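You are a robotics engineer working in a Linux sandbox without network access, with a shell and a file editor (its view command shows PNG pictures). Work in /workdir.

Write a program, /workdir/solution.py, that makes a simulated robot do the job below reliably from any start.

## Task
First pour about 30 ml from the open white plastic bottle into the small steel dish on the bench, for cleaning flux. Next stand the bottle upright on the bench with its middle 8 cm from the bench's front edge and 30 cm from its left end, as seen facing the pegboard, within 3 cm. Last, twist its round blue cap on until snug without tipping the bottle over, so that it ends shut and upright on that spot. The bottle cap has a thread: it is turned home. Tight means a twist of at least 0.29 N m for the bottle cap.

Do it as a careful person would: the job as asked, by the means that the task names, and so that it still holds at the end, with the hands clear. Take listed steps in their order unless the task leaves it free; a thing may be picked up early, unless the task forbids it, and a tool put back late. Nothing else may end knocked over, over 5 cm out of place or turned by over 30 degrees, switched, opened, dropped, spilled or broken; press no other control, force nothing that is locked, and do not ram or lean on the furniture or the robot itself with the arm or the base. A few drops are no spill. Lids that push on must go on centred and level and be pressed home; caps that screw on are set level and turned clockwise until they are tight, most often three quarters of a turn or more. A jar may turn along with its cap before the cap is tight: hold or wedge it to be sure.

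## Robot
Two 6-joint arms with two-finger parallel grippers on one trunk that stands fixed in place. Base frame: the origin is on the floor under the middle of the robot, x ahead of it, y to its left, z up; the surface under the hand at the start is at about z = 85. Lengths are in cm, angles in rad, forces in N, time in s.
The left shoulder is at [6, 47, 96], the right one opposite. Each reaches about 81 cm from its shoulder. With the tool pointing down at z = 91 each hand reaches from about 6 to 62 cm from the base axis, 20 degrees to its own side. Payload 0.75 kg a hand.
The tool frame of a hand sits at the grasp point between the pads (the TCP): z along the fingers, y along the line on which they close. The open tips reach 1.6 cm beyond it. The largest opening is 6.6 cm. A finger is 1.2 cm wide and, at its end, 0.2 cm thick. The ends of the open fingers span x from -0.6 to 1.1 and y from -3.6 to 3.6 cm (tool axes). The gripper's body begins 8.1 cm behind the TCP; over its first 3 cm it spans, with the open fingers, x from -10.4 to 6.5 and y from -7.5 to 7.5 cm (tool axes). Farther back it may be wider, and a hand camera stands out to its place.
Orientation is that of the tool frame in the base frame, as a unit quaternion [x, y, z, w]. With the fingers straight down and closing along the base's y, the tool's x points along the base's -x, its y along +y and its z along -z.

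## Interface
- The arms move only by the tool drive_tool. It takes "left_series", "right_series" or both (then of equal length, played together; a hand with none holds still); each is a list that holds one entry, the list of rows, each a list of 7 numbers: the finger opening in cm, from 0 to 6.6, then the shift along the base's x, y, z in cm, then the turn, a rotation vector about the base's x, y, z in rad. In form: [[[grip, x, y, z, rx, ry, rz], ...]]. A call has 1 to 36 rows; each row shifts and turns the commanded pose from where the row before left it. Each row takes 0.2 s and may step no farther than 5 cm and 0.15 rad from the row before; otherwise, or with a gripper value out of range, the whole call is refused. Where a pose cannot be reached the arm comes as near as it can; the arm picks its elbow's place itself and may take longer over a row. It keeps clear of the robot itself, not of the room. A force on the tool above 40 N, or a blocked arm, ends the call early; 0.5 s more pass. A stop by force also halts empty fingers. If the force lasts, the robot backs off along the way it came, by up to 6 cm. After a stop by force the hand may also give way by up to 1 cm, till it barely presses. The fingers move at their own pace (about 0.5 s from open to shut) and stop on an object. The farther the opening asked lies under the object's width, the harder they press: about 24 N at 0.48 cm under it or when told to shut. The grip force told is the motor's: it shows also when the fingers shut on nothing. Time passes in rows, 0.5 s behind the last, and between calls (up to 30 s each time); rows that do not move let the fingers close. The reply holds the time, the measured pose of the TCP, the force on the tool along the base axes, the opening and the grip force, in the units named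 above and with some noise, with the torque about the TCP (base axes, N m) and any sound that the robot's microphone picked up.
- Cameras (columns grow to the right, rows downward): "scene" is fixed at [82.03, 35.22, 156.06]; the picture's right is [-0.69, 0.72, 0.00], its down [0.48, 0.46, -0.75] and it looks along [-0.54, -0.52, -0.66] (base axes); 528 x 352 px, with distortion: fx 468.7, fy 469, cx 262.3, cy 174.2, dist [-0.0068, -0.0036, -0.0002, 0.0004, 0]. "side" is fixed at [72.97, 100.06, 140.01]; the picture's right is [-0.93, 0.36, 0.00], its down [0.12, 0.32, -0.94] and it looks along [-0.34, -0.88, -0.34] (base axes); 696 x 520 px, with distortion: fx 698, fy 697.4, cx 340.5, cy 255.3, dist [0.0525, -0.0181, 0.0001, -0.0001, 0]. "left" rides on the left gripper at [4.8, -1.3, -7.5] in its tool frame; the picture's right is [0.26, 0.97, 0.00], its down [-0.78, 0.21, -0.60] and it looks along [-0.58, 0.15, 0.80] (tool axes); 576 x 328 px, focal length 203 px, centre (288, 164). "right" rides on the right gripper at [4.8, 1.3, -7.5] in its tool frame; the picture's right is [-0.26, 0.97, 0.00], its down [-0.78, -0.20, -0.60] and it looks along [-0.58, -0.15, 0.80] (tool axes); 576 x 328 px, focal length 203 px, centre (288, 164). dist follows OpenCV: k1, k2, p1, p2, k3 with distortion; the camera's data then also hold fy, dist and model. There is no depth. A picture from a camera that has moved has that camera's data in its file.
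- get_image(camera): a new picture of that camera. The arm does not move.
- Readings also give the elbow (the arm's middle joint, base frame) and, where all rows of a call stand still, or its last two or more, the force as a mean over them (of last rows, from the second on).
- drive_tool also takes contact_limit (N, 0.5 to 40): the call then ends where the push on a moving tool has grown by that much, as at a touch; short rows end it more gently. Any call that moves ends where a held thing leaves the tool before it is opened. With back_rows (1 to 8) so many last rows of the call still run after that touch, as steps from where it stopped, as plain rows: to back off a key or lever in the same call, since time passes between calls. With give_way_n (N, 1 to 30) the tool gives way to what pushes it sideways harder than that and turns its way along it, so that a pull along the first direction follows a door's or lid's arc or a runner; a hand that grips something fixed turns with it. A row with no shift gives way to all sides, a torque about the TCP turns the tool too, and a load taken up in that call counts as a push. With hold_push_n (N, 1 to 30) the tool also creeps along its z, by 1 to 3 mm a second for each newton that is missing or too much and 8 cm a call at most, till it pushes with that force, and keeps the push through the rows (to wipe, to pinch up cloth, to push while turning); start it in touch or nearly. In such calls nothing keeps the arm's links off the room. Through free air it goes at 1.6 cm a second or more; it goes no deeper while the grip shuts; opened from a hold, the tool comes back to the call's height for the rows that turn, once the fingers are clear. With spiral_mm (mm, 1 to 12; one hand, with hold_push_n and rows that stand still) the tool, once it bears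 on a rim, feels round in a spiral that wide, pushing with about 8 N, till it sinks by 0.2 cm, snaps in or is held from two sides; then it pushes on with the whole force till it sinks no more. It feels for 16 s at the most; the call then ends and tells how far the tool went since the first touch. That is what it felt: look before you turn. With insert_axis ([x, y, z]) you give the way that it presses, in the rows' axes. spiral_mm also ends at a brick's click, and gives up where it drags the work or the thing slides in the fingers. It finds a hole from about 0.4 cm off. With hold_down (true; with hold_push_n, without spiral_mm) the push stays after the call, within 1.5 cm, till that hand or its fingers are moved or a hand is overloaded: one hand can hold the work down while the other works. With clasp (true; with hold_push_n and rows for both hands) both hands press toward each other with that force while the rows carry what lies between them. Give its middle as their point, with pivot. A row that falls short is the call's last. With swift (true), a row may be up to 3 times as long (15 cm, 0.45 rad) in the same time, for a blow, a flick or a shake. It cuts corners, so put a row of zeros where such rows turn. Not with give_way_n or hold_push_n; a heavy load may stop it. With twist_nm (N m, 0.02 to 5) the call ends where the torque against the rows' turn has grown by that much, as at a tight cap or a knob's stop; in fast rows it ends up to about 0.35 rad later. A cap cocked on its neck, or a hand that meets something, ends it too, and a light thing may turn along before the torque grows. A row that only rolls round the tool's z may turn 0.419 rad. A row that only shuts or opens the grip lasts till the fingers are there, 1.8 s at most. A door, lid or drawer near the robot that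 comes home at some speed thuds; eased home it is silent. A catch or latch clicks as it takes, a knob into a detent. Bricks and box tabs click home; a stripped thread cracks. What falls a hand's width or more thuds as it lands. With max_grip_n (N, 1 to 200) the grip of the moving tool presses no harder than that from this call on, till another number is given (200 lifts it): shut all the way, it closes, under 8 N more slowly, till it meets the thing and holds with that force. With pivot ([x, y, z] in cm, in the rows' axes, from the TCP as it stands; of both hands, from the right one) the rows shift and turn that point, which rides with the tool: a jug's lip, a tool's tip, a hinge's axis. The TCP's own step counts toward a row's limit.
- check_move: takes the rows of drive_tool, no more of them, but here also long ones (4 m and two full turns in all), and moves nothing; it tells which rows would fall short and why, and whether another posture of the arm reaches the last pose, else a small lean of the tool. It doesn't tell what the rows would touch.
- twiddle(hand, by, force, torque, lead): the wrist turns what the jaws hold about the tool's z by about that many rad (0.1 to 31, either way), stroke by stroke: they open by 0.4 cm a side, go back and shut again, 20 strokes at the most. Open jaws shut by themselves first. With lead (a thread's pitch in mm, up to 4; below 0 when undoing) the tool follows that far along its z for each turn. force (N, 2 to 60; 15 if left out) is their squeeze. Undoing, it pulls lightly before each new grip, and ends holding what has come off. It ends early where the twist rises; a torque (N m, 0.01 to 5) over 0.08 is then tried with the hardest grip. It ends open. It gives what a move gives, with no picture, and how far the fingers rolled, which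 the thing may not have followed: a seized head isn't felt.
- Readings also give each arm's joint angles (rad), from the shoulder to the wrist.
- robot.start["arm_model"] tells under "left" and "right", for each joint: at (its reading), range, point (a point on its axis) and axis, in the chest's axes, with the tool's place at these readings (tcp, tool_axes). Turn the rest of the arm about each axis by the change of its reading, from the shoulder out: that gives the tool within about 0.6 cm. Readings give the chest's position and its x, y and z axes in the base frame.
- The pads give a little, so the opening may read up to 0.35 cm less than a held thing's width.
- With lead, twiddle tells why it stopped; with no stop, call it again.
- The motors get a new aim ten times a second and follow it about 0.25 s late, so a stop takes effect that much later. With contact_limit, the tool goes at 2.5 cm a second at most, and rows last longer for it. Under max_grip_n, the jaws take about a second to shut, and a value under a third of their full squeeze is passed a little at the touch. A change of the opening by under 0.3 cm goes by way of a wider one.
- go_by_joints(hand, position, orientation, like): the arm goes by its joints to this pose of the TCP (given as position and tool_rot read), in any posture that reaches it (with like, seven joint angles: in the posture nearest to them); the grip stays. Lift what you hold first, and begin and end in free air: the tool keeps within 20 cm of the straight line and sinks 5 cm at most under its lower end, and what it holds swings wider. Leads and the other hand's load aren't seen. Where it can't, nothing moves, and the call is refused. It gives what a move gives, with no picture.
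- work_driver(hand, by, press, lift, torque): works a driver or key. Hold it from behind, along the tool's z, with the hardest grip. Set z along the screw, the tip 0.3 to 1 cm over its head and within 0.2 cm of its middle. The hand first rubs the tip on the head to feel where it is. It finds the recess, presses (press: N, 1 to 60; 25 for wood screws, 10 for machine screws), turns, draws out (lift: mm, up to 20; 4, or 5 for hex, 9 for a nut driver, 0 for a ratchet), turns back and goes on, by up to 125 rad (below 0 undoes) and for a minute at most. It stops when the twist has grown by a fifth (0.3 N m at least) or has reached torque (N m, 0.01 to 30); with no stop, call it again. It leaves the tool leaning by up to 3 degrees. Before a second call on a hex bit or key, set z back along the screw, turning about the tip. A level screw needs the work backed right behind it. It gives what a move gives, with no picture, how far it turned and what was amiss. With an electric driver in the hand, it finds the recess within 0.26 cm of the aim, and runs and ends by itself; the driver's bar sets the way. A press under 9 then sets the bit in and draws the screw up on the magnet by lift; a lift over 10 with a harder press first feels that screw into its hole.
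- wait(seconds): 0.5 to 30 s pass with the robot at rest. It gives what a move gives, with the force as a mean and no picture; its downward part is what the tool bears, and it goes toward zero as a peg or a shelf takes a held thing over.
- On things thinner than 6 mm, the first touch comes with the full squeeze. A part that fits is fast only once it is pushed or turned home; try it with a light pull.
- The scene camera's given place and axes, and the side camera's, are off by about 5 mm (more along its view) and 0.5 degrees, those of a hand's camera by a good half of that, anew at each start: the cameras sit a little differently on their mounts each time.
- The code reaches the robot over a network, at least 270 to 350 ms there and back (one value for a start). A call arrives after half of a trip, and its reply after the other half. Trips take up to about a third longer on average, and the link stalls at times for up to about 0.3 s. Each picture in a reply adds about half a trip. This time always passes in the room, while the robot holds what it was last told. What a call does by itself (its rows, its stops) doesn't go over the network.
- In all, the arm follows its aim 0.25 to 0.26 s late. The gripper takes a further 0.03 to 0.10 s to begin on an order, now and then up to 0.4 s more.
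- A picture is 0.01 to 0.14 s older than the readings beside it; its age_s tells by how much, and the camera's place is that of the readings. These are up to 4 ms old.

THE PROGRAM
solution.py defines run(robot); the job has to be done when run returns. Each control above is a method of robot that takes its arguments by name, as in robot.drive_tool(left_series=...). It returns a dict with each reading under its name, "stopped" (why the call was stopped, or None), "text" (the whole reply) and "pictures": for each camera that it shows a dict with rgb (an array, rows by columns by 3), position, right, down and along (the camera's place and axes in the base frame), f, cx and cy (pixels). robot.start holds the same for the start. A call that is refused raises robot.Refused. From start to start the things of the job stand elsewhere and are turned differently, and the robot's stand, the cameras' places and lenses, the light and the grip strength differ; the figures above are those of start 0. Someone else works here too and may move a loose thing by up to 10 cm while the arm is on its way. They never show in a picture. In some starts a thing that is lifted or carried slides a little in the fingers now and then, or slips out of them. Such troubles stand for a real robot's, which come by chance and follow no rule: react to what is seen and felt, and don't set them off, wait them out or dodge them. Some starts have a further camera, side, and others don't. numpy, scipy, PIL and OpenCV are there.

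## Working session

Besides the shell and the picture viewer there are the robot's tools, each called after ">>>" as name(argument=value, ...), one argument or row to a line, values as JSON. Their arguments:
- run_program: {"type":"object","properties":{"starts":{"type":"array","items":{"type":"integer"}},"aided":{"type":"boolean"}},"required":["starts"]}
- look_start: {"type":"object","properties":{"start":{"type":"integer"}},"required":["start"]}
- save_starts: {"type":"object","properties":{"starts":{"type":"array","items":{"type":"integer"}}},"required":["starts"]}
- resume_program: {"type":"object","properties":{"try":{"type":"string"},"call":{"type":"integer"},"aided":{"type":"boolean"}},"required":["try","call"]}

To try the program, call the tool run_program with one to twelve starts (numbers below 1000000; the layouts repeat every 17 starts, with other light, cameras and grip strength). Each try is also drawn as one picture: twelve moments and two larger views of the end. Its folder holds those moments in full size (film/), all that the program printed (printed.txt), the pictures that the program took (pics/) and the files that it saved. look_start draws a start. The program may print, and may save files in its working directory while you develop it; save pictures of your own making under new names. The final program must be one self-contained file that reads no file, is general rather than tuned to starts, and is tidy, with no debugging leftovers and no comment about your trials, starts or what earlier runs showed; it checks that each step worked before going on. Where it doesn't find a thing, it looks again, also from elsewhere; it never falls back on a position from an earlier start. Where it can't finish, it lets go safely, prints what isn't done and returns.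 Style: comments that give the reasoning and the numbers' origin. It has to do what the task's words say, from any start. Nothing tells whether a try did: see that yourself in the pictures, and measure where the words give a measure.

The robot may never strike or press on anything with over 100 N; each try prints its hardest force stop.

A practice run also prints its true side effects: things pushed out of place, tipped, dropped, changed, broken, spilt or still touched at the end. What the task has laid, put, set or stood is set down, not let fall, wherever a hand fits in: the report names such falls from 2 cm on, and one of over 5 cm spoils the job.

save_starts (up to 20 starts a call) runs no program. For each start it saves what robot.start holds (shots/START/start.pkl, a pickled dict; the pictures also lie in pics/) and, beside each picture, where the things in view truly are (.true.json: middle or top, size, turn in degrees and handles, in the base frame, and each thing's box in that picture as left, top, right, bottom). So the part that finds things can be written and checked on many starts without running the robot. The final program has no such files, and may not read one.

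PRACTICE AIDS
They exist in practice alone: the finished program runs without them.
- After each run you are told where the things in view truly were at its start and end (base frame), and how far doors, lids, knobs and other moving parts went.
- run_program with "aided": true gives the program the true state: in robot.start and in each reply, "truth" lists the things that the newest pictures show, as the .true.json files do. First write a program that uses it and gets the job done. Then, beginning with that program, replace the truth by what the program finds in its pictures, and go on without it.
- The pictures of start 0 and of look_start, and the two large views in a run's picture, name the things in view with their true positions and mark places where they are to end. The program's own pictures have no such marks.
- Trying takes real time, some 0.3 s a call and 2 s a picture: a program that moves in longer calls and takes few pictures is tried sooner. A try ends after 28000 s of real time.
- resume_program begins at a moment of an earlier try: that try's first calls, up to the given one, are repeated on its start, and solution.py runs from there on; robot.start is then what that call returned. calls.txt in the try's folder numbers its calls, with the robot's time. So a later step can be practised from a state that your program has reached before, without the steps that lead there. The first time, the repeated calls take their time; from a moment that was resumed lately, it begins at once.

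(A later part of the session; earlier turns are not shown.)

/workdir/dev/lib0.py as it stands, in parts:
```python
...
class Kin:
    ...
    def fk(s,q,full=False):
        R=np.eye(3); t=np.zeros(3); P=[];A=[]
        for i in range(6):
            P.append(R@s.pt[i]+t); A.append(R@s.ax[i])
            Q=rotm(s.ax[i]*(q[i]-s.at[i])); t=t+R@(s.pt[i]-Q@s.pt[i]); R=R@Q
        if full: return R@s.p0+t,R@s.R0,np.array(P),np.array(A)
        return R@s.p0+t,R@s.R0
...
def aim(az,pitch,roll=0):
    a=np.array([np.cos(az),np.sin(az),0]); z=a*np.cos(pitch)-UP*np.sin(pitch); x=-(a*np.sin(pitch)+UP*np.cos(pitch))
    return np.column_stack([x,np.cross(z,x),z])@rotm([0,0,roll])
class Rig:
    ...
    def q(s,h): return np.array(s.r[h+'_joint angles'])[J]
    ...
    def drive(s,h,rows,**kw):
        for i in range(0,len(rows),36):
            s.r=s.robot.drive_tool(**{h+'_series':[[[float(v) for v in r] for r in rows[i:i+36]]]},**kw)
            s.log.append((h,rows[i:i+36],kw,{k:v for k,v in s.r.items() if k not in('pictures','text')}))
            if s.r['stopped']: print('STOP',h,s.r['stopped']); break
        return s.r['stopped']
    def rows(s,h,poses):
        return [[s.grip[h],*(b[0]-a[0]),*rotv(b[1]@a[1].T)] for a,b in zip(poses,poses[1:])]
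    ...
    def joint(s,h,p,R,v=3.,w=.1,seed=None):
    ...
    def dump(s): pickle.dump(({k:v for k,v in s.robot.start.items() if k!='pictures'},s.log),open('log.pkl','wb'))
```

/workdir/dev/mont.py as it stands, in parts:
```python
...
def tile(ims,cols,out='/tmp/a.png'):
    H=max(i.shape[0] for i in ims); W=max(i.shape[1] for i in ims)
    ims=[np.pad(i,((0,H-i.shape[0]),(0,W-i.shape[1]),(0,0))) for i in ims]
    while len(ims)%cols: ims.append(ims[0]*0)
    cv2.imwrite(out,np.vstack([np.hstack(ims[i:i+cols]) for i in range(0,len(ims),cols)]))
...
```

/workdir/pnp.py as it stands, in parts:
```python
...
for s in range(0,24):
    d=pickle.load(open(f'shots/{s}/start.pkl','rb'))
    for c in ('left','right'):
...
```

```bash
cd /workdir && cat > dev/e3.py <<'E'
def run(robot):
    g=Rig(robot); out={}
    for h,p,az,pitch,seed in (('right',np.array([32,-8,104.]),None,90,None),('left',np.array([40,5,103.]),-.4,25,[1,.3,1.8,-1.5,.6,1.5])):
        if h=='left': g.joint('right',np.array([25,-30,110.]),aim(.7,np.pi/2))
        else: g.joint('left',np.array([28,28,110.]),aim(-.7,np.pi/2))
        R=aim(g.az(h,p) if az is None else az,np.radians(pitch))
        g.joint(h,p,R,seed=seed); k=g.kin[h]; qc=g.q(h); L=[]
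        print(h,qc,g.r['text'][-300:])
        for d in [1]*9+[-1]*18+[1]*12+[-3]*3+[3]*3:
            q2=qc+d*np.array([.005,.006,.006,.006,.008,.006])
            g.drive(h,g.rows(h,[k.fk(qc),k.fk(q2)])); qc=q2
            L.append(np.r_[qc,g.q(h),g.r[h+'_wrist_force'],g.r[h+'_wrist_torque'],g.r[h+'_position'],g.r[h+'_tool_rot']])
        out[h]=np.array(L)
    pickle.dump(out,open('hyst.pkl','wb')); g.dump()
E
cat dev/lib0.py dev/e3.py > solution.py
```

```text
(no output)
```

>>> run_program(
  starts=[13,14],
)

```text
start 13: the program ran to its end; ended at 114 s after 94 calls; force stops 0; side effects: none; picture: runs/006_start13/film.png
truly, at the start (base frame, cm): alcohol bottle middle [41.3, 13.8, 91.4], turned -39.0 degrees; steel dish middle [29.0, 16.1, 86.6], turned -92.0 degrees; bench left end top [41.0, 10.0, 85.0], turned -90.0 degrees; bottle cap middle [30.0, -10.0, 85.8], turned -90.0 degrees; flux brush middle [49.2, 13.1, 86.0], turned -86.0 degrees; spare memory chip middle [50.2, -6.5, 85.8], turned -95.0 degrees; windowed chip middle [50.3, -12.2, 85.9], turned -92.0 degrees; chip tray middle [52.2, -10.0, 85.4], turned -90.0 degrees; tester socket lever middle [53.5, -21.1, 90.1], turned to 0.0 degrees (shut 0.0, open 85.0); spare memory chip middle [54.2, -6.5, 85.8], turned -86.0 degrees; windowed chip middle [54.1, -12.2, 85.9], turned -87.0 degrees; cartridge middle [60.9, 9.8, 86.0], turned -93.0 degrees; test key middle [54.2, -27.0, 87.8], slid to -0.0 (shut 0.0, open 0.2); memory chip tester middle [56.7, -24.0, 87.2], turned -90.0 degrees; block battery middle [60.1, -16.4, 85.8], turned -6.0 degrees; cartridge middle [60.9, 2.3, 86.0], turned -85.0 degrees
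truly, at the end (base frame, cm): alcohol bottle middle [41.3, 13.8, 91.4], turned -39.0 degrees; steel dish middle [29.0, 16.1, 86.6], turned -92.0 degrees; bench left end top [41.0, 10.0, 85.0], turned -90.0 degrees; flux brush middle [49.2, 13.1, 86.0], turned -86.0 degrees; spare memory chip middle [50.2, -6.5, 85.8], turned -95.0 degrees; bottle cap middle [30.0, -10.0, 85.8], turned -90.0 degrees; spare memory chip middle [54.2, -6.5, 85.8], turned -86.0 degrees; chip tray middle [52.2, -10.0, 85.4], turned -90.0 degrees; windowed chip middle [50.3, -12.2, 85.9], turned -92.0 degrees; cartridge middle [60.9, 2.3, 86.0], turned -85.0 degrees; cartridge middle [60.9, 9.8, 86.0], turned -93.0 degrees; windowed chip middle [54.1, -12.2, 85.9], turned -87.0 degrees; tester socket lever middle [53.5, -21.1, 90.1], turned to 0.0 degrees (shut 0.0, open 85.0); block battery middle [60.1, -16.4, 85.8], turned -6.0 degrees; eraser start key middle [68.2, -11.6, 90.9], slid to -0.0 (shut 0.0, open 0.2); test key middle [54.2, -27.0, 87.8], slid to -0.0 (shut 0.0, open 0.2)
truly, parts that move: tester socket lever turns from 0 (shut) to 85 (open) degrees: 0 at the start, 0 to 0 on the way, 0 at the end; test key slides from 0 (shut) to 2 (open) mm: -0 at the start, -0 to -0 on the way, -0 at the end; eraser start key slides from 0 (shut) to 2 (open) mm: -0 at the start, -0 to -0 on the way, -0 at the end
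right [0.977 0.387 1.073 0.017 1.682 0.   ] g: 6.6
right_finger_force: 0.0
right_joint angles: [0.977, 0.387, 0.0, 1.073, 0.017, 1.682, 0.0]
right_elbow: [15.27, -32.72, 121.35]
right joints allow a turn about the tool's z of: [2.967, -2.967]
chest position: [-0.01, -0.01, 95.99]
chest axes: [[1.0, 0.0, 0.0], [0.0, 1.0, 0.0], [0.0, 0.0, 1.0]]
left [ 1.114  0.192  1.813 -1.422  0.648  1.726] ng: 6.6
right_finger_force: 0.0
right_joint angles: [0.731, -0.319, 0.0, 1.778, 0.005, 1.707, 0.03]
right_elbow: [3.04, -49.46, 126.7]
left joints allow a turn about the tool's z of: [4.712, -1.222]
chest position: [-0.01, -0.01, 95.99]
chest axes: [[1.0, 0.0, 0.0], [0.0, 1.0, 0.0], [0.0, 0.0, 1.0]]

start 14: the program ran to its end; ended at 108 s after 94 calls; force stops 0; side effects: none; picture: runs/006_start14/film.png
truly, at the start (base frame, cm): alcohol bottle middle [40.4, 8.2, 91.4], turned -100.0 degrees; steel dish middle [37.6, 23.3, 86.6], turned -161.0 degrees; bench left end top [41.0, 10.0, 85.0], turned -90.0 degrees; bottle cap middle [30.0, -10.0, 85.8], turned -90.0 degrees; flux brush middle [49.2, 19.0, 86.0], turned -86.0 degrees; spare memory chip middle [50.2, -6.5, 85.8], turned -95.0 degrees; windowed chip middle [50.3, -12.2, 85.9], turned -92.0 degrees; chip tray middle [52.2, -10.0, 85.4], turned -90.0 degrees; tester socket lever middle [53.5, -21.1, 90.1], turned to 0.0 degrees (shut 0.0, open 85.0); spare memory chip middle [54.2, -6.5, 85.8], turned -86.0 degrees; windowed chip middle [54.1, -12.2, 85.9], turned -87.0 degrees; cartridge middle [60.9, 9.8, 86.0], turned -93.0 degrees; test key middle [54.2, -27.0, 87.8], slid to -0.0 (shut 0.0, open 0.2); memory chip tester middle [56.7, -24.0, 87.2], turned -90.0 degrees; block battery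 middle [60.1, -16.4, 85.8], turned -6.0 degrees; cartridge middle [60.9, 2.3, 86.0], turned -85.0 degrees
truly, at the end (base frame, cm): alcohol bottle middle [40.4, 8.2, 91.4], turned -100.0 degrees; steel dish middle [37.6, 23.3, 86.6], turned -161.0 degrees; bench left end top [41.0, 10.0, 85.0], turned -90.0 degrees; spare memory chip middle [50.2, -6.5, 85.8], turned -95.0 degrees; flux brush middle [49.2, 19.0, 86.0], turned -86.0 degrees; bottle cap middle [30.0, -10.0, 85.8], turned -90.0 degrees; spare memory chip middle [54.2, -6.5, 85.8], turned -86.0 degrees; chip tray middle [52.2, -10.0, 85.4], turned -90.0 degrees; windowed chip middle [50.3, -12.2, 85.9], turned -92.0 degrees; cartridge middle [60.9, 2.3, 86.0], turned -85.0 degrees; cartridge middle [60.9, 9.8, 86.0], turned -93.0 degrees; windowed chip middle [54.1, -12.2, 85.9], turned -87.0 degrees; tester socket lever middle [53.5, -21.1, 90.1], turned to 0.0 degrees (shut 0.0, open 85.0); block battery middle [60.1, -16.4, 85.8], turned -6.0 degrees; test key middle [54.2, -27.0, 87.8], slid to -0.0 (shut 0.0, open 0.2); memory chip tester middle [56.7, -24.0, 87.2], turned -90.0 degrees
truly, parts that move: tester socket lever turns from 0 (shut) to 85 (open) degrees: 0 at the start, 0 to 0 on the way, 0 at the end; test key slides from 0 (shut) to 2 (open) mm: -0 at the start, -0 to -0 on the way, -0 at the end; eraser timer dial turns from 0 (shut) to 270 (open) degrees: 0 at the start, 0 to 0 on the way, 0 at the end
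right [ 0.979  0.382  1.087  0.017  1.67  -0.002] g: 6.58
right_finger_force: 0.1
right_joint angles: [0.979, 0.382, 0.0, 1.087, 0.017, 1.67, -0.002]
right_elbow: [15.04, -32.85, 122.05]
right joints allow a turn about the tool's z of: [2.967, -2.967]
chest position: [0.01, 0.01, 96.0]
chest axes: [[1.0, 0.0, 0.0], [0.0, 1.0, 0.0], [0.0, 0.0, 1.0]]
left [ 1.112  0.201  1.81  -1.424  0.656  1.733] ng: 6.58
right_finger_force: 0.0
right_joint angles: [0.742, -0.318, 0.0, 1.792, 0.003, 1.703, 0.038]
right_elbow: [3.36, -49.44, 126.38]
left joints allow a turn about the tool's z of: [4.712, -1.222]
chest position: [0.01, 0.01, 96.0]
chest axes: [[1.0, 0.0, 0.0], [0.0, 1.0, 0.0], [0.0, 0.0, 1.0]]
```

```bash
cd /workdir && python3 - <<'E'
import pickle,numpy as np
np.set_printoptions(linewidth=250,suppress=True)
for run in ('006_start13','006_start14'):
    o=pickle.load(open(f'runs/{run}/hyst.pkl','rb'))
    for h in o:
        L=o[h]; lag=((L[:,:6]-L[:,6:12])*1000).round().astype(int)
        print(run,h)
        for j in range(6): print('  j%d'%j,' '.join('%3d'%v for v in lag[:,j]))
E
```

```text
006_start13 right
  j0   5   6   8   7   5   7   5   6   4   1   1   0   0   0  -1   3  -1   1   2   0   2  -1   3  -1   0   2   3   5   5   5   6   6   7   4   5   7   5   3   6  -2   0  -2   6   7   6
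  j1   0   3   2   1   2   2   1   4   3  -3  -9 -15 -21 -27 -33 -37 -38 -34 -38 -39 -36 -33 -36 -35 -37 -33 -35 -28 -22 -16 -10  -4   1   5   1   3   4   3   4 -14 -32 -36 -18   0   0
  j2  -3  -9  -7  -1  -7  -6  -6  -8  -4 -12 -16 -13 -16 -11 -16 -15 -14 -18 -15 -14 -18 -21 -16 -21 -18 -15 -19 -12  -6 -10  -6 -12  -8 -12  -8  -7  -8  -6  -7 -13 -17 -17  -6 -11  -2
  j3  -1   1   2  -1   3  -1   3   2   5  -3  -2  -1  -7  -4   0  -6  -1  -6  -5  -2  -8   0  -6  -5  -6  -8 -11  -1   1   2  -1   0  -1   2   2   0   4   3   0  -2  -8  -3   2   0   2
  j4   9  14  17  12  13  16  12  16  12   4   5   4   5   0   4   2   2   6   0   1   3   6   1   6   5   7   4  14  13  14  14  18  12  17  11  17  18  16  18   0   3   4  17  20  15
  j5   8   9   9  10   7  12   9   8   5   3   2   1   2   1   1   2  -1   0   3   0   3  -1   8   6   7   8  11  13   5   6   8   7   8   5   8   9   9   9   9   0   1   1  10  10   8
006_start13 left
  j0   2   2  -2   3  -1   1  -1   4   0  -5  -6  -3  -4  -6  -7  -3  -3  -5  -3  -4  -4  -6  -5  -3  -1  -1  -3   2   4   2   0   0  -1   1   4   2   2   0   0  -5  -6  -5  -1  -1   0
  j1   1   2   1   3   2   1  -2   3   2  -4 -10 -16 -22 -28 -34 -39 -39 -38 -41 -38 -41 -40 -42 -41 -40 -38 -40 -34 -26 -20 -14  -8  -2  -2   1   0   3   0   1 -17 -35 -38 -20  -2   2
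  j2   0  -1   0  -8  -5  -3  -4  -3  -2  -8 -14 -17 -14 -15 -14 -13 -14 -16 -17 -16 -13 -12 -11 -12 -16 -15 -13  -7  -1   0   1  -3  -4   0  -3  -2  -1  -4   0 -18 -17 -14  -1   3   0
  j3  12  11  11  24  18  12  25  19  14   7  11  14  15   9  10   4  13  13  12  11  12   8   5   6  16   8  13  17  16  19  16  27  26  16  17  14  10  21  11   4  10   6  21  13  17
  j4   8  10   4  12   7  10   4  12  10   0  -5   5   0  -2  -7   1   0  -1  -2  -3  -3  -2  -6  -2   0   3   2   8  11   8   6   7   4   5  13  13  10  10   9  -1  -3  -4   8   6  11
  j5  -8 -13 -10 -23 -21 -15 -26 -15 -14 -10 -17 -18 -21 -16 -15  -7 -13 -14 -17 -14 -15 -15  -9 -10 -16 -11 -12 -11 -16 -17 -14 -28 -27 -17 -13 -14 -12 -23 -14 -14 -18  -5 -20 -11  -8
006_start14 right
  j0   5   8   8   8   4   7   9   5   5   1   0   2   0   1   4   3   1   0   0   0   2   3   3   1   5   4   2   7   5   7   8   6   8   9   7   7   8  10  10   0   1   3   9  10  10
  j1   1   3   2   1  -2  -3   0   2   3  -5  -9 -15 -21 -27 -33 -37 -43 -40 -43 -45 -44 -43 -44 -45 -44 -45 -47 -41 -35 -29 -23 -17 -11  -7  -1  -2  -1   1   0 -18 -36 -43 -25  -7   2
  j2  -3  -2   0  -1   3   8   2  -1  -2  -8  -5  -4  -5 -11  -5 -11  -1  -6 -10  -7  -4  -9  -6  -3  -6  -5   0   8  10   4   6   2  -1   0   1   5   6   3  -2  -9 -11  -8   3  -4   5
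  j3  -1  -1  -2  -3   2   1   0   6   3  -3   0  -6  -4  -3  -2  -6  -3  -2  -5  -5  -4  -5  -8  -3  -9  -7  -2   4   3   0  -1  -2  -1  -2  -5   1   0  -1  -2  -6  -3  -9  -3   0   2
  j4   6  14  10  13   7   4   7  10  11   3  -5 -10  -7  -3  -4  -2  -8   0  -5  -6  -3  -1  -4  -5  -6  -7  -9   0   5   4   5   4   7  12   7   5   4   9   8  -6  -2  -6   5  12   8
  j5   6  10  14   6   2   6   9   6   7   1  -2   3   0  -1   2   0  -3   5   4   3   4   5   5   4   7   6   5  11  10  11  12  11  13   5   6   7   7  10  13   1   1   4  13  14  11
006_start14 left
  j0  -4  -2  -2  -2  -1  -1   0   0  -2  -7  -8  -6  -6  -4  -6  -7  -7  -7  -5  -8  -6  -8  -6  -5  -3  -5  -6  -1   0  -2   1  -2  -3  -1  -1  -2   0   0  -2  -7  -4  -7  -1  -2   1
  j1   1   4   3   3   2   1   2   8  14   8   2  -4 -10 -16 -22 -28 -32 -36 -35 -38 -37 -34 -35 -36 -33 -32 -31 -25 -19 -13  -7  -1   3   6   5   6   3   4   4 -14 -32 -36 -18   0   4
  j2   3   2   2  -2   2   1   2   1   3  -1  -7 -13 -10  -9  -8  -7 -10  -7  -9  -7  -7  -8  -5 -10 -10 -11 -16 -10  -4   2  -4  -1   0  -1   3  -5  -1   2   1 -10 -13 -13   0   4   1
  j3   8  16   8  19   9  19  13  19  33  20  19  17   4   1   4   3   8   2  13   6   3   6   5   8  14   8  18  24   9  10  16  20  22  16   8  18  22  16   9   2   3  15  28  16  16
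  j4   4  11  12  13   8   9  12   8   5  -4  -4   4  -2   0   1   0   3   0   0  -2   0  -1   3   4   7   6   3  13  12   8  16  13  12  12  11  10  11  11  10   0   7   1  12  12  17
  j5  -5 -11  -3 -18  -3 -13  -7   4   2   9  -5  -4  -3  -2  -1   0 -10   0 -15  -5  -4 -10  -6  -5 -12  -4 -12 -17  -4  -3  -9 -14 -18 -10  -3 -12 -12  -6  -3  -2  -4 -13 -16 -12  -8
```

```bash
cd /workdir && python3 - <<'E'
import sys,pickle,cv2,numpy as np
sys.path.insert(0,'dev'); from mont import *
ims=[]
for s in (1,2,3,4,6,7,8,10,13,14,16,20):
    d=pickle.load(open(f'shots/{s}/start.pkl','rb'))
    im=d['pictures']['left']['rgb'][:230,:,::-1].copy(); cv2.putText(im,str(s),(5,20),0,0.7,(0,255,255),2); ims.append(cv2.resize(im,None,fx=.85,fy=.85,interpolation=cv2.INTER_AREA))
tile(ims,3)
E
```

```text
(no output)
```

View /tmp/a.png

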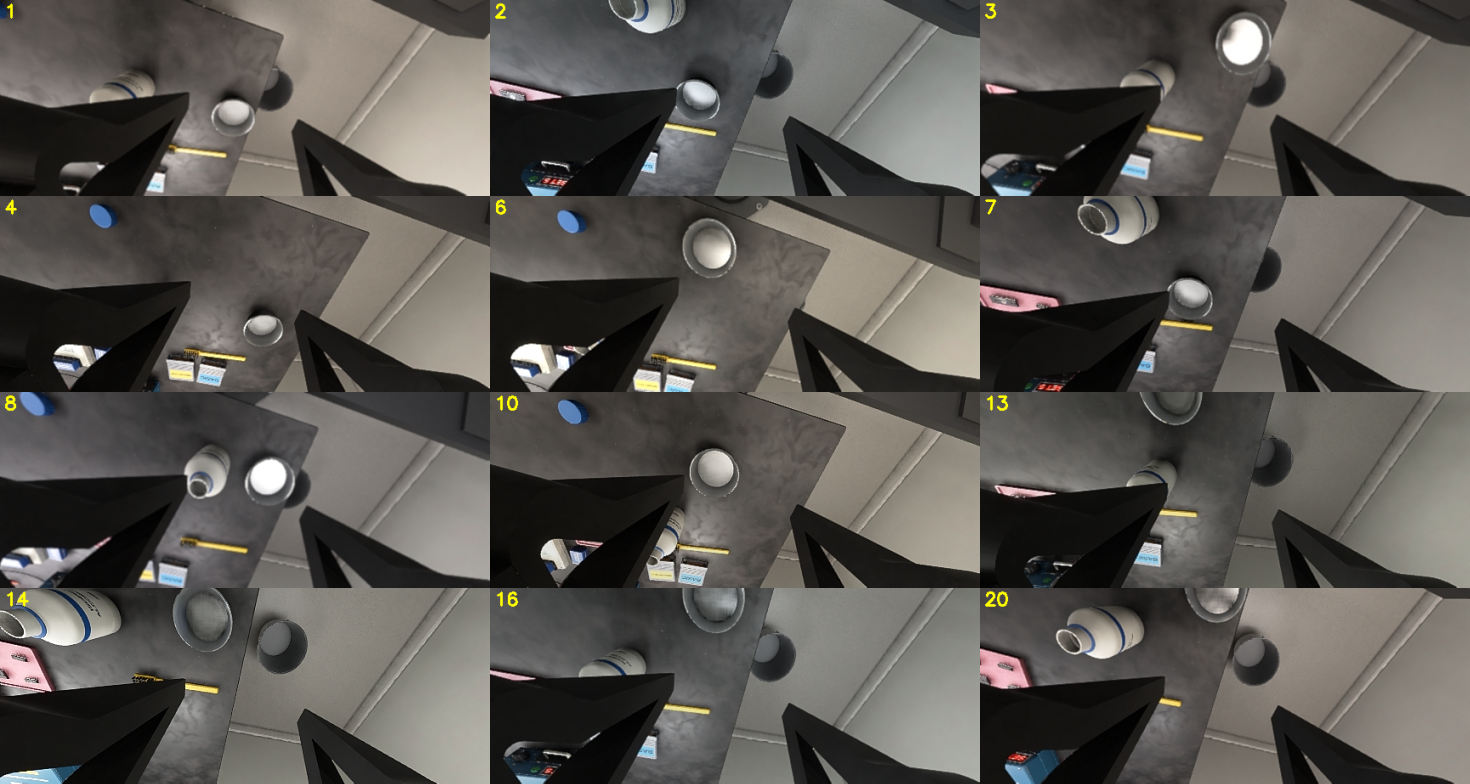

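```bash
cd /workdir && cat > dev/a_head.py <<'E'
"""Pour 30 ml from the bottle into the dish, stand the bottle on its spot, and screw its cap on."""
import cv2
import numpy as np
from scipy.spatial.transform import Rotation

UP = np.array([0.0, 0.0, 1.0])
BENCH_Z = 85.0
DEG = np.pi / 180


class Trouble(Exception):
    """A step did not work, and trying again did not help."""


def unit(v):
    return np.asarray(v, float) / np.linalg.norm(v)


def turn(vector):
    return cv2.Rodrigues(np.asarray(vector, float))[0]


def turn_of(matrix):
    return Rotation.from_matrix(matrix).as_rotvec()


def turn_between(a, b):
    """The smallest turn that takes the direction a to b."""
    axis = np.cross(a, b)
    size = np.linalg.norm(axis)
    return turn(axis / size * np.arctan2(size, a @ b)) if size > 1e-9 else np.eye(3)


def angle_between(a, b):
    return np.arctan2(np.linalg.norm(np.cross(a, b)), a @ b)


def heading(azimuth):
    return np.array([np.cos(azimuth), np.sin(azimuth), 0.0])


def aim(azimuth, pitch):
    """Tool axes with the fingers towards `azimuth`, `pitch` below level, closing level."""
    ahead = heading(azimuth)
    z = ahead * np.cos(pitch) - UP * np.sin(pitch)
    x = -ahead * np.sin(pitch) - UP * np.cos(pitch)
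    return np.column_stack([x, np.cross(z, x), z])


def eased(steps):
    """Fractions from 0 to 1 that start and end gently; the longest step is 1.5 / steps."""
    t = np.linspace(0, 1, steps + 1)
    return t * t * (3 - 2 * t)


E
cat > dev/b_arm.py <<'E'
# ---------------------------------------------------------------- arms

JOINTS = [0, 1, 3, 4, 5, 6]        # the readings list a seventh joint that never moves
# Dry friction leaves each joint a dead band (rad, full width; measured by slow sweeps to and fro).
DEAD_BAND = np.array([0.005, 0.040, 0.010, 0.006, 0.012, 0.006])
# Joint ranges, less a margin. The wrist's bend stays above 0.25 rad: a straight wrist is
# singular, and the arm stalls there.
JOINT_LOW = np.array([-2.9, -1.7, 0.32, -2.85, 0.25, -2.9])
JOINT_HIGH = np.array([2.9, 1.15, 2.9, 2.85, 2.12, 2.9])
OPEN = 6.6


class Arm:
    """One arm: its kinematics, and moves that make up for the joints' dead bands."""

    def __init__(self, rig, side):
        self.rig, self.side = rig, side
        start = rig.robot.start
        model = start["arm_model"][side]
        chest = np.array(start["chest position"])
        self.at = np.array(model["at"])[JOINTS]
        self.points = np.array(model["point"])[JOINTS] + chest
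        self.axes = np.array([unit(a) for a in np.array(model["axis"])[JOINTS]])
        self.tcp = np.array(model["tcp"]) + chest
        self.tool = Rotation.from_matrix(np.array(model["tool_axes"]).T).as_matrix()
        self.shoulder = self.points[1]
        self.zero = self.chain(np.zeros(6))
        self.lead = np.zeros(6)    # how far each joint's aim lies ahead of it, within its dead band
        self.grip = OPEN

    def reading(self, name):
        return np.array(self.rig.last[f"{self.side}_{name}"])

    @property
    def joints(self):
        return self.reading("joint angles")[JOINTS]

    @property
    def pose(self):
        return self.reading("position"), Rotation.from_quat(self.reading("tool_rot")).as_matrix()

    def azimuth_to(self, point):
        return np.arctan2(point[1] - self.shoulder[1], point[0] - self.shoulder[0])

    def chain(self, q):
        """TCP, tool axes, and each joint's point and axis at the joint angles q."""
        rot, shift, points, axes = np.eye(3), np.zeros(3), [], []
        for point, axis, angle in zip(self.points, self.axes, q - self.at):
            points.append(rot @ point + shift)
            axes.append(rot @ axis)
            step = turn(axis * angle)
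            shift = shift + rot @ (point - step @ point)
            rot = rot @ step
        return rot @ self.tcp + shift, rot @ self.tool, points, axes

    def solve(self, place, rot):
        """Joint angles for a tool pose (elbow up, wrist bent forward), or None if out of reach."""
        tcp0, rot0, points, axes = self.zero
        upper, fore = points[2] - points[1], points[4] - points[2]
        a, b = np.linalg.norm(upper), np.linalg.norm(fore)
        wrist = place - rot @ rot0.T @ (tcp0 - points[4]) - self.shoulder
        reach = np.linalg.norm(wrist)
        if not 10 < reach < a + b:
            return None

        def rise(v):
            return np.arctan2(v[2], np.hypot(v[0], v[1]))

        q = np.zeros(6)
        q[0] = axes[0][2] * (np.arctan2(wrist[1], wrist[0]) - np.arctan2(fore[1], fore[0]))
        q[1] = rise(upper) - rise(wrist) - np.arccos((a * a + reach ** 2 - b * b) / (2 * a * reach))
        q[2] = rise(fore) - rise(wrist) + np.arccos((b * b + reach ** 2 - a * a) / (2 * b * reach)) - q[1]
        rest = rot0 @ self.chain(q)[1].T @ rot @ rot0.T
        basis = np.column_stack([axes[3], axes[4], np.cross(axes[3], axes[4])])
        q[3:] = Rotation.from_matrix(basis.T @ rest @ basis).as_euler("XYX")
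        return q if np.all((q > JOINT_LOW) & (q < JOINT_HIGH)) else None

    def drive(self, rows, **options):
        """Play rows of [x, y, z, rx, ry, rz]; tells why the arm stopped early, or None."""
        rows = [[float(self.grip)] + [float(v) for v in row] for row in rows]
        for first in range(0, len(rows), 36):
            reply = self.rig.call("drive_tool", **{self.side + "_series": [rows[first:first + 36]]}, **options)
            if reply["stopped"]:
                return reply["stopped"]
        return None

    def follow(self, path, **options):
        """Follow joint angles, one set a row. A joint that turns back is first led across its dead band."""
        half = DEAD_BAND / 2
        lead = self.lead
        poses = [self.chain(path[0] + lead)[:2]]
        for before, after in zip(path, path[1:]):
            # Tenfold, so that a move of 4 mrad, a little over the joints' scatter, crosses the widest band.
            lead = np.clip(lead + 10 * (after - before), -half, half)
            poses.append(self.chain(after + lead)[:2])
        rows = []
        for (p0, r0), (p1, r1) in zip(poses, poses[1:]):
            row = np.r_[p1 - p0, turn_of(r1 @ r0.T)]
            parts = int(max(np.linalg.norm(row[:3]) / 4.8, np.linalg.norm(row[3:]) / 0.145)) + 1
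            rows += [row / parts] * parts
        stopped = self.drive(rows, **options)
        self.lead = np.zeros(6) if stopped else np.clip(lead + path[-1] - self.joints, -half, half)
        return stopped

    def track(self, poses, **options):
        """Follow tool poses, the first of which is the present one."""
        path = [self.solve(*pose) for pose in poses[1:]]
        if any(q is None for q in path):
            raise Trouble(f"the {self.side} arm cannot reach {np.round(poses[-1][0], 1)}")
        # The model and the readings differ by a hair, so the path starts from the model's own solution.
        first = self.solve(*poses[0])
        return self.follow([self.joints if first is None else first] + path, **options)

    def line(self, place, rot, step=2.5, step_turn=0.08, **options):
        """Move straight, by at most `step` cm and `step_turn` rad a row."""
        p0, r0 = self.pose
        spin = turn_of(rot @ r0.T)
        rows = 1.5 * max(np.linalg.norm(place - p0) / step, np.linalg.norm(spin) / step_turn)
        return self.track([(p0 + (place - p0) * t, turn(spin * t) @ r0) for t in eased(int(rows) + 1)], **options)

    def swing(self, place, rot, step=3.5, step_turn=0.12):
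        """Move through free air by the joints, which keeps the wrist from its straight posture."""
        q0, q1 = self.joints, self.solve(place, rot)
        if q1 is None:
            raise Trouble(f"the {self.side} arm cannot reach {np.round(place, 1)}")
        poses = [self.chain(q0 + (q1 - q0) * t) for t in np.linspace(0, 1, 11)]
        rows = 15 * max(max(np.linalg.norm(b[0] - a[0]) / step, np.linalg.norm(turn_of(b[1] @ a[1].T)) / step_turn)
                        for a, b in zip(poses, poses[1:]))
        return self.follow([q0 + (q1 - q0) * t for t in eased(int(rows) + 1)])

    def settle(self, place, rot, within=0.2, tries=4, **options):
        """Move straight, then take up what the soft joints left."""
        for _ in range(tries):
            p, r = self.pose
            if np.linalg.norm(place - p) < within and np.linalg.norm(turn_of(rot @ r.T)) < within / 20:
                break
            stopped = self.line(place, rot, **options)
            if stopped:
                return stopped
        return None

    def jaws(self, opening, **options):
        self.grip = opening
        self.drive([np.zeros(6)] * 2, **options)
        return float(self.reading("opening"))


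E
cat > dev/rig_dev.py <<'E'
import pickle
class Rig:
    def __init__(s,robot):
        s.robot=robot; s.last=robot.start; s.n=0; s.log=[]
        s.left,s.right=Arm(s,'left'),Arm(s,'right')
    def call(s,name,**kw):
        s.last=getattr(s.robot,name)(**kw)
        r={k:v for k,v in s.last.items() if k!='pictures'}; s.log.append((name,kw,r))
        x={k:v for k,v in r.items() if k not in s.robot.start and 'allow' not in k and 'mean force' not in k}
        if r['stopped'] or x: print('  !',name,r['stopped'],x)
        return s.last
    def pic(s,cam,tag=''):
        r=s.robot.get_image(camera=cam); p=r['pictures'][cam]
        pickle.dump(dict(pic=p,cam=cam,truth=r.get('truth'),r={k:v for k,v in s.last.items() if k not in('pictures','truth','text')}),open(f'p{s.n:03d}_{cam}_{tag}.pkl','wb')); s.n+=1
        return p
    def thing(s,name):
        for t in s.last.get('truth') or []:
            if t['name']==name: return t
    def dump(s): pickle.dump(({k:v for k,v in s.robot.start.items() if k!='pictures'},s.log),open('log.pkl','wb'))
E
cat > dev/e4.py <<'E'
def run(robot):
    g=Rig(robot); L,R=g.left,g.right
    b=np.array(g.thing('alcohol bottle')['centre']); d=np.array(g.thing('steel dish')['centre']); c=np.array(g.thing('bottle cap')['centre'])
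    def go(A,p,Rm,sw=True):
        p=np.array(p,float)
        (A.swing if sw else A.line)(p,Rm); print('err',(A.pose[0]-p).round(2),(turn_of(A.pose[1]@Rm.T)/DEG).round(1))
    go(R,[25,-16,113],aim(0.2,92*DEG)); go(L,[24,20,113],aim(-0.2,92*DEG))
    for cam in robot.start['pictures']: g.pic(cam,'s1')
    go(R,[36,-12,113],aim(0.2,90*DEG)); go(L,[36,16,113],aim(-0.2,90*DEG))
    g.pic('left','s2'); g.pic('right','s2')
    go(L,[24,30,112],aim(-0.5,85*DEG))
    az=R.azimuth_to(c)
    for roll in (0,1.5,-1.5):
        go(R,[c[0],c[1],94],aim(az+roll,90*DEG)); g.pic('right','cap%d'%roll)
    go(R,[25,-28,110],aim(0.6,85*DEG))
    az=L.azimuth_to(b)+30*DEG; a=heading(az); G=np.array([b[0],b[1],91.5]); Rm=aim(az,28*DEG)
    go(L,G-a*11+UP*12,Rm); go(L,G-a*10+UP*3,Rm,False); g.pic('left','pre1'); go(L,G-a*6+UP*1,Rm,False); g.pic('left','pre2')
    g.dump()
E
cat dev/a_head.py dev/b_arm.py dev/rig_dev.py dev/e4.py > solution.py; python3 - <<'E'
import pickle,numpy as np
exec(open('solution.py').read())
class Rb: start=pickle.load(open('shots/0/start.pkl','rb'))
g=Rig(Rb)
for A in (g.left,g.right):
    print(A.solve(*A.pose),A.joints)
    for i in range(3):
        q=np.random.uniform([.3,0,1,-2,.4,-2],[1.3,.5,2,2,2,2]); print(np.abs(A.solve(*A.chain(q)[:2])-q).max())
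print(g.right.solve(np.array([25,-16,113.]),aim(0.2,92*DEG)),g.left.solve(np.array([24,20,113.]),aim(-0.2,92*DEG)),g.left.solve(np.array([36,16,113.]),aim(-0.2,90*DEG)),g.right.solve(np.array([36,-12,113.]),aim(0.2,90*DEG)))
E
```

```text
[ 0.84786532  0.37327938  0.96394824 -0.00301272  1.81774473  0.84447087] [1.063 0.374 0.963 0.    1.817 1.061]
0.21498914599420282
0.40142679129199166
0.2151305368991443
[2.59055253 0.14509787 1.2203902  0.01060136 1.77447318 2.59180235] [0.876 0.145 1.22  0.    1.787 0.874]Traceback (most recent call last):
  File "<stdin>", line 8, in <module>
TypeError: unsupported operand type(s) for -: 'NoneType' and 'float'
```

```bash
cd /workdir && python3 - <<'E'
s=open('dev/b_arm.py').read()
s=s.replace("self.zero = self.chain(np.zeros(6))","self.bent = self.chain(BENT)")
s=s.replace("tcp0, rot0, points, axes = self.zero","tcp0, rot0, points, axes = self.bent")
s=s.replace("""        rest = rot0 @ self.chain(q)""","""        q += BENT
        rest = rot0 @ self.chain(q)""")
s=s.replace("OPEN = 6.6\n","BENT = np.array([0, 0.4, 1.4, 0, 0, 0])    # a posture with both links pointing forward, to solve from\nOPEN = 6.6\n")
open('dev/b_arm.py','w').write(s)
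E
cat dev/a_head.py dev/b_arm.py dev/rig_dev.py dev/e4.py > solution.py; python3 - <<'E'
import pickle,numpy as np
np.set_printoptions(precision=3,suppress=True)
exec(open('solution.py').read())
class Rb: start=pickle.load(open('shots/0/start.pkl','rb'))
g=Rig(Rb)
for A in (g.left,g.right):
    print(A.solve(*A.pose),A.joints)
    for i in range(3):
        q=np.random.uniform([.3,0,1,-2,.4,-2],[1.3,.5,2,2,2,2]); print(np.abs(A.solve(*A.chain(q)[:2])-q).max())
print(g.right.solve(np.array([25,-16,113.]),aim(0.2,92*DEG)),g.left.solve(np.array([24,20,113.]),aim(-0.2,92*DEG)),g.left.solve(np.array([36,16,113.]),aim(-0.2,90*DEG)),g.right.solve(np.array([36,-12,113.]),aim(0.2,90*DEG)))
E
```

```text
[1.063 0.373 0.964 0.    1.818 1.06 ] [1.063 0.374 0.963 0.    1.817 1.061]
0.00011485129753419088
0.0002499965578266483
0.000735974613272905
[0.876 0.145 1.22  0.    1.786 0.875] [0.876 0.145 1.22  0.    1.787 0.874]
0.00017165726104506618
0.0001799025287381184
0.00013666988780103306
[1.007 0.061 1.26  0.027 1.844 0.814] [ 0.968 -0.075  1.424  0.026  1.819  0.773] [0.802 0.315 0.905 0.    1.922 0.601] [0.863 0.48  0.638 0.001 2.024 0.662]
```

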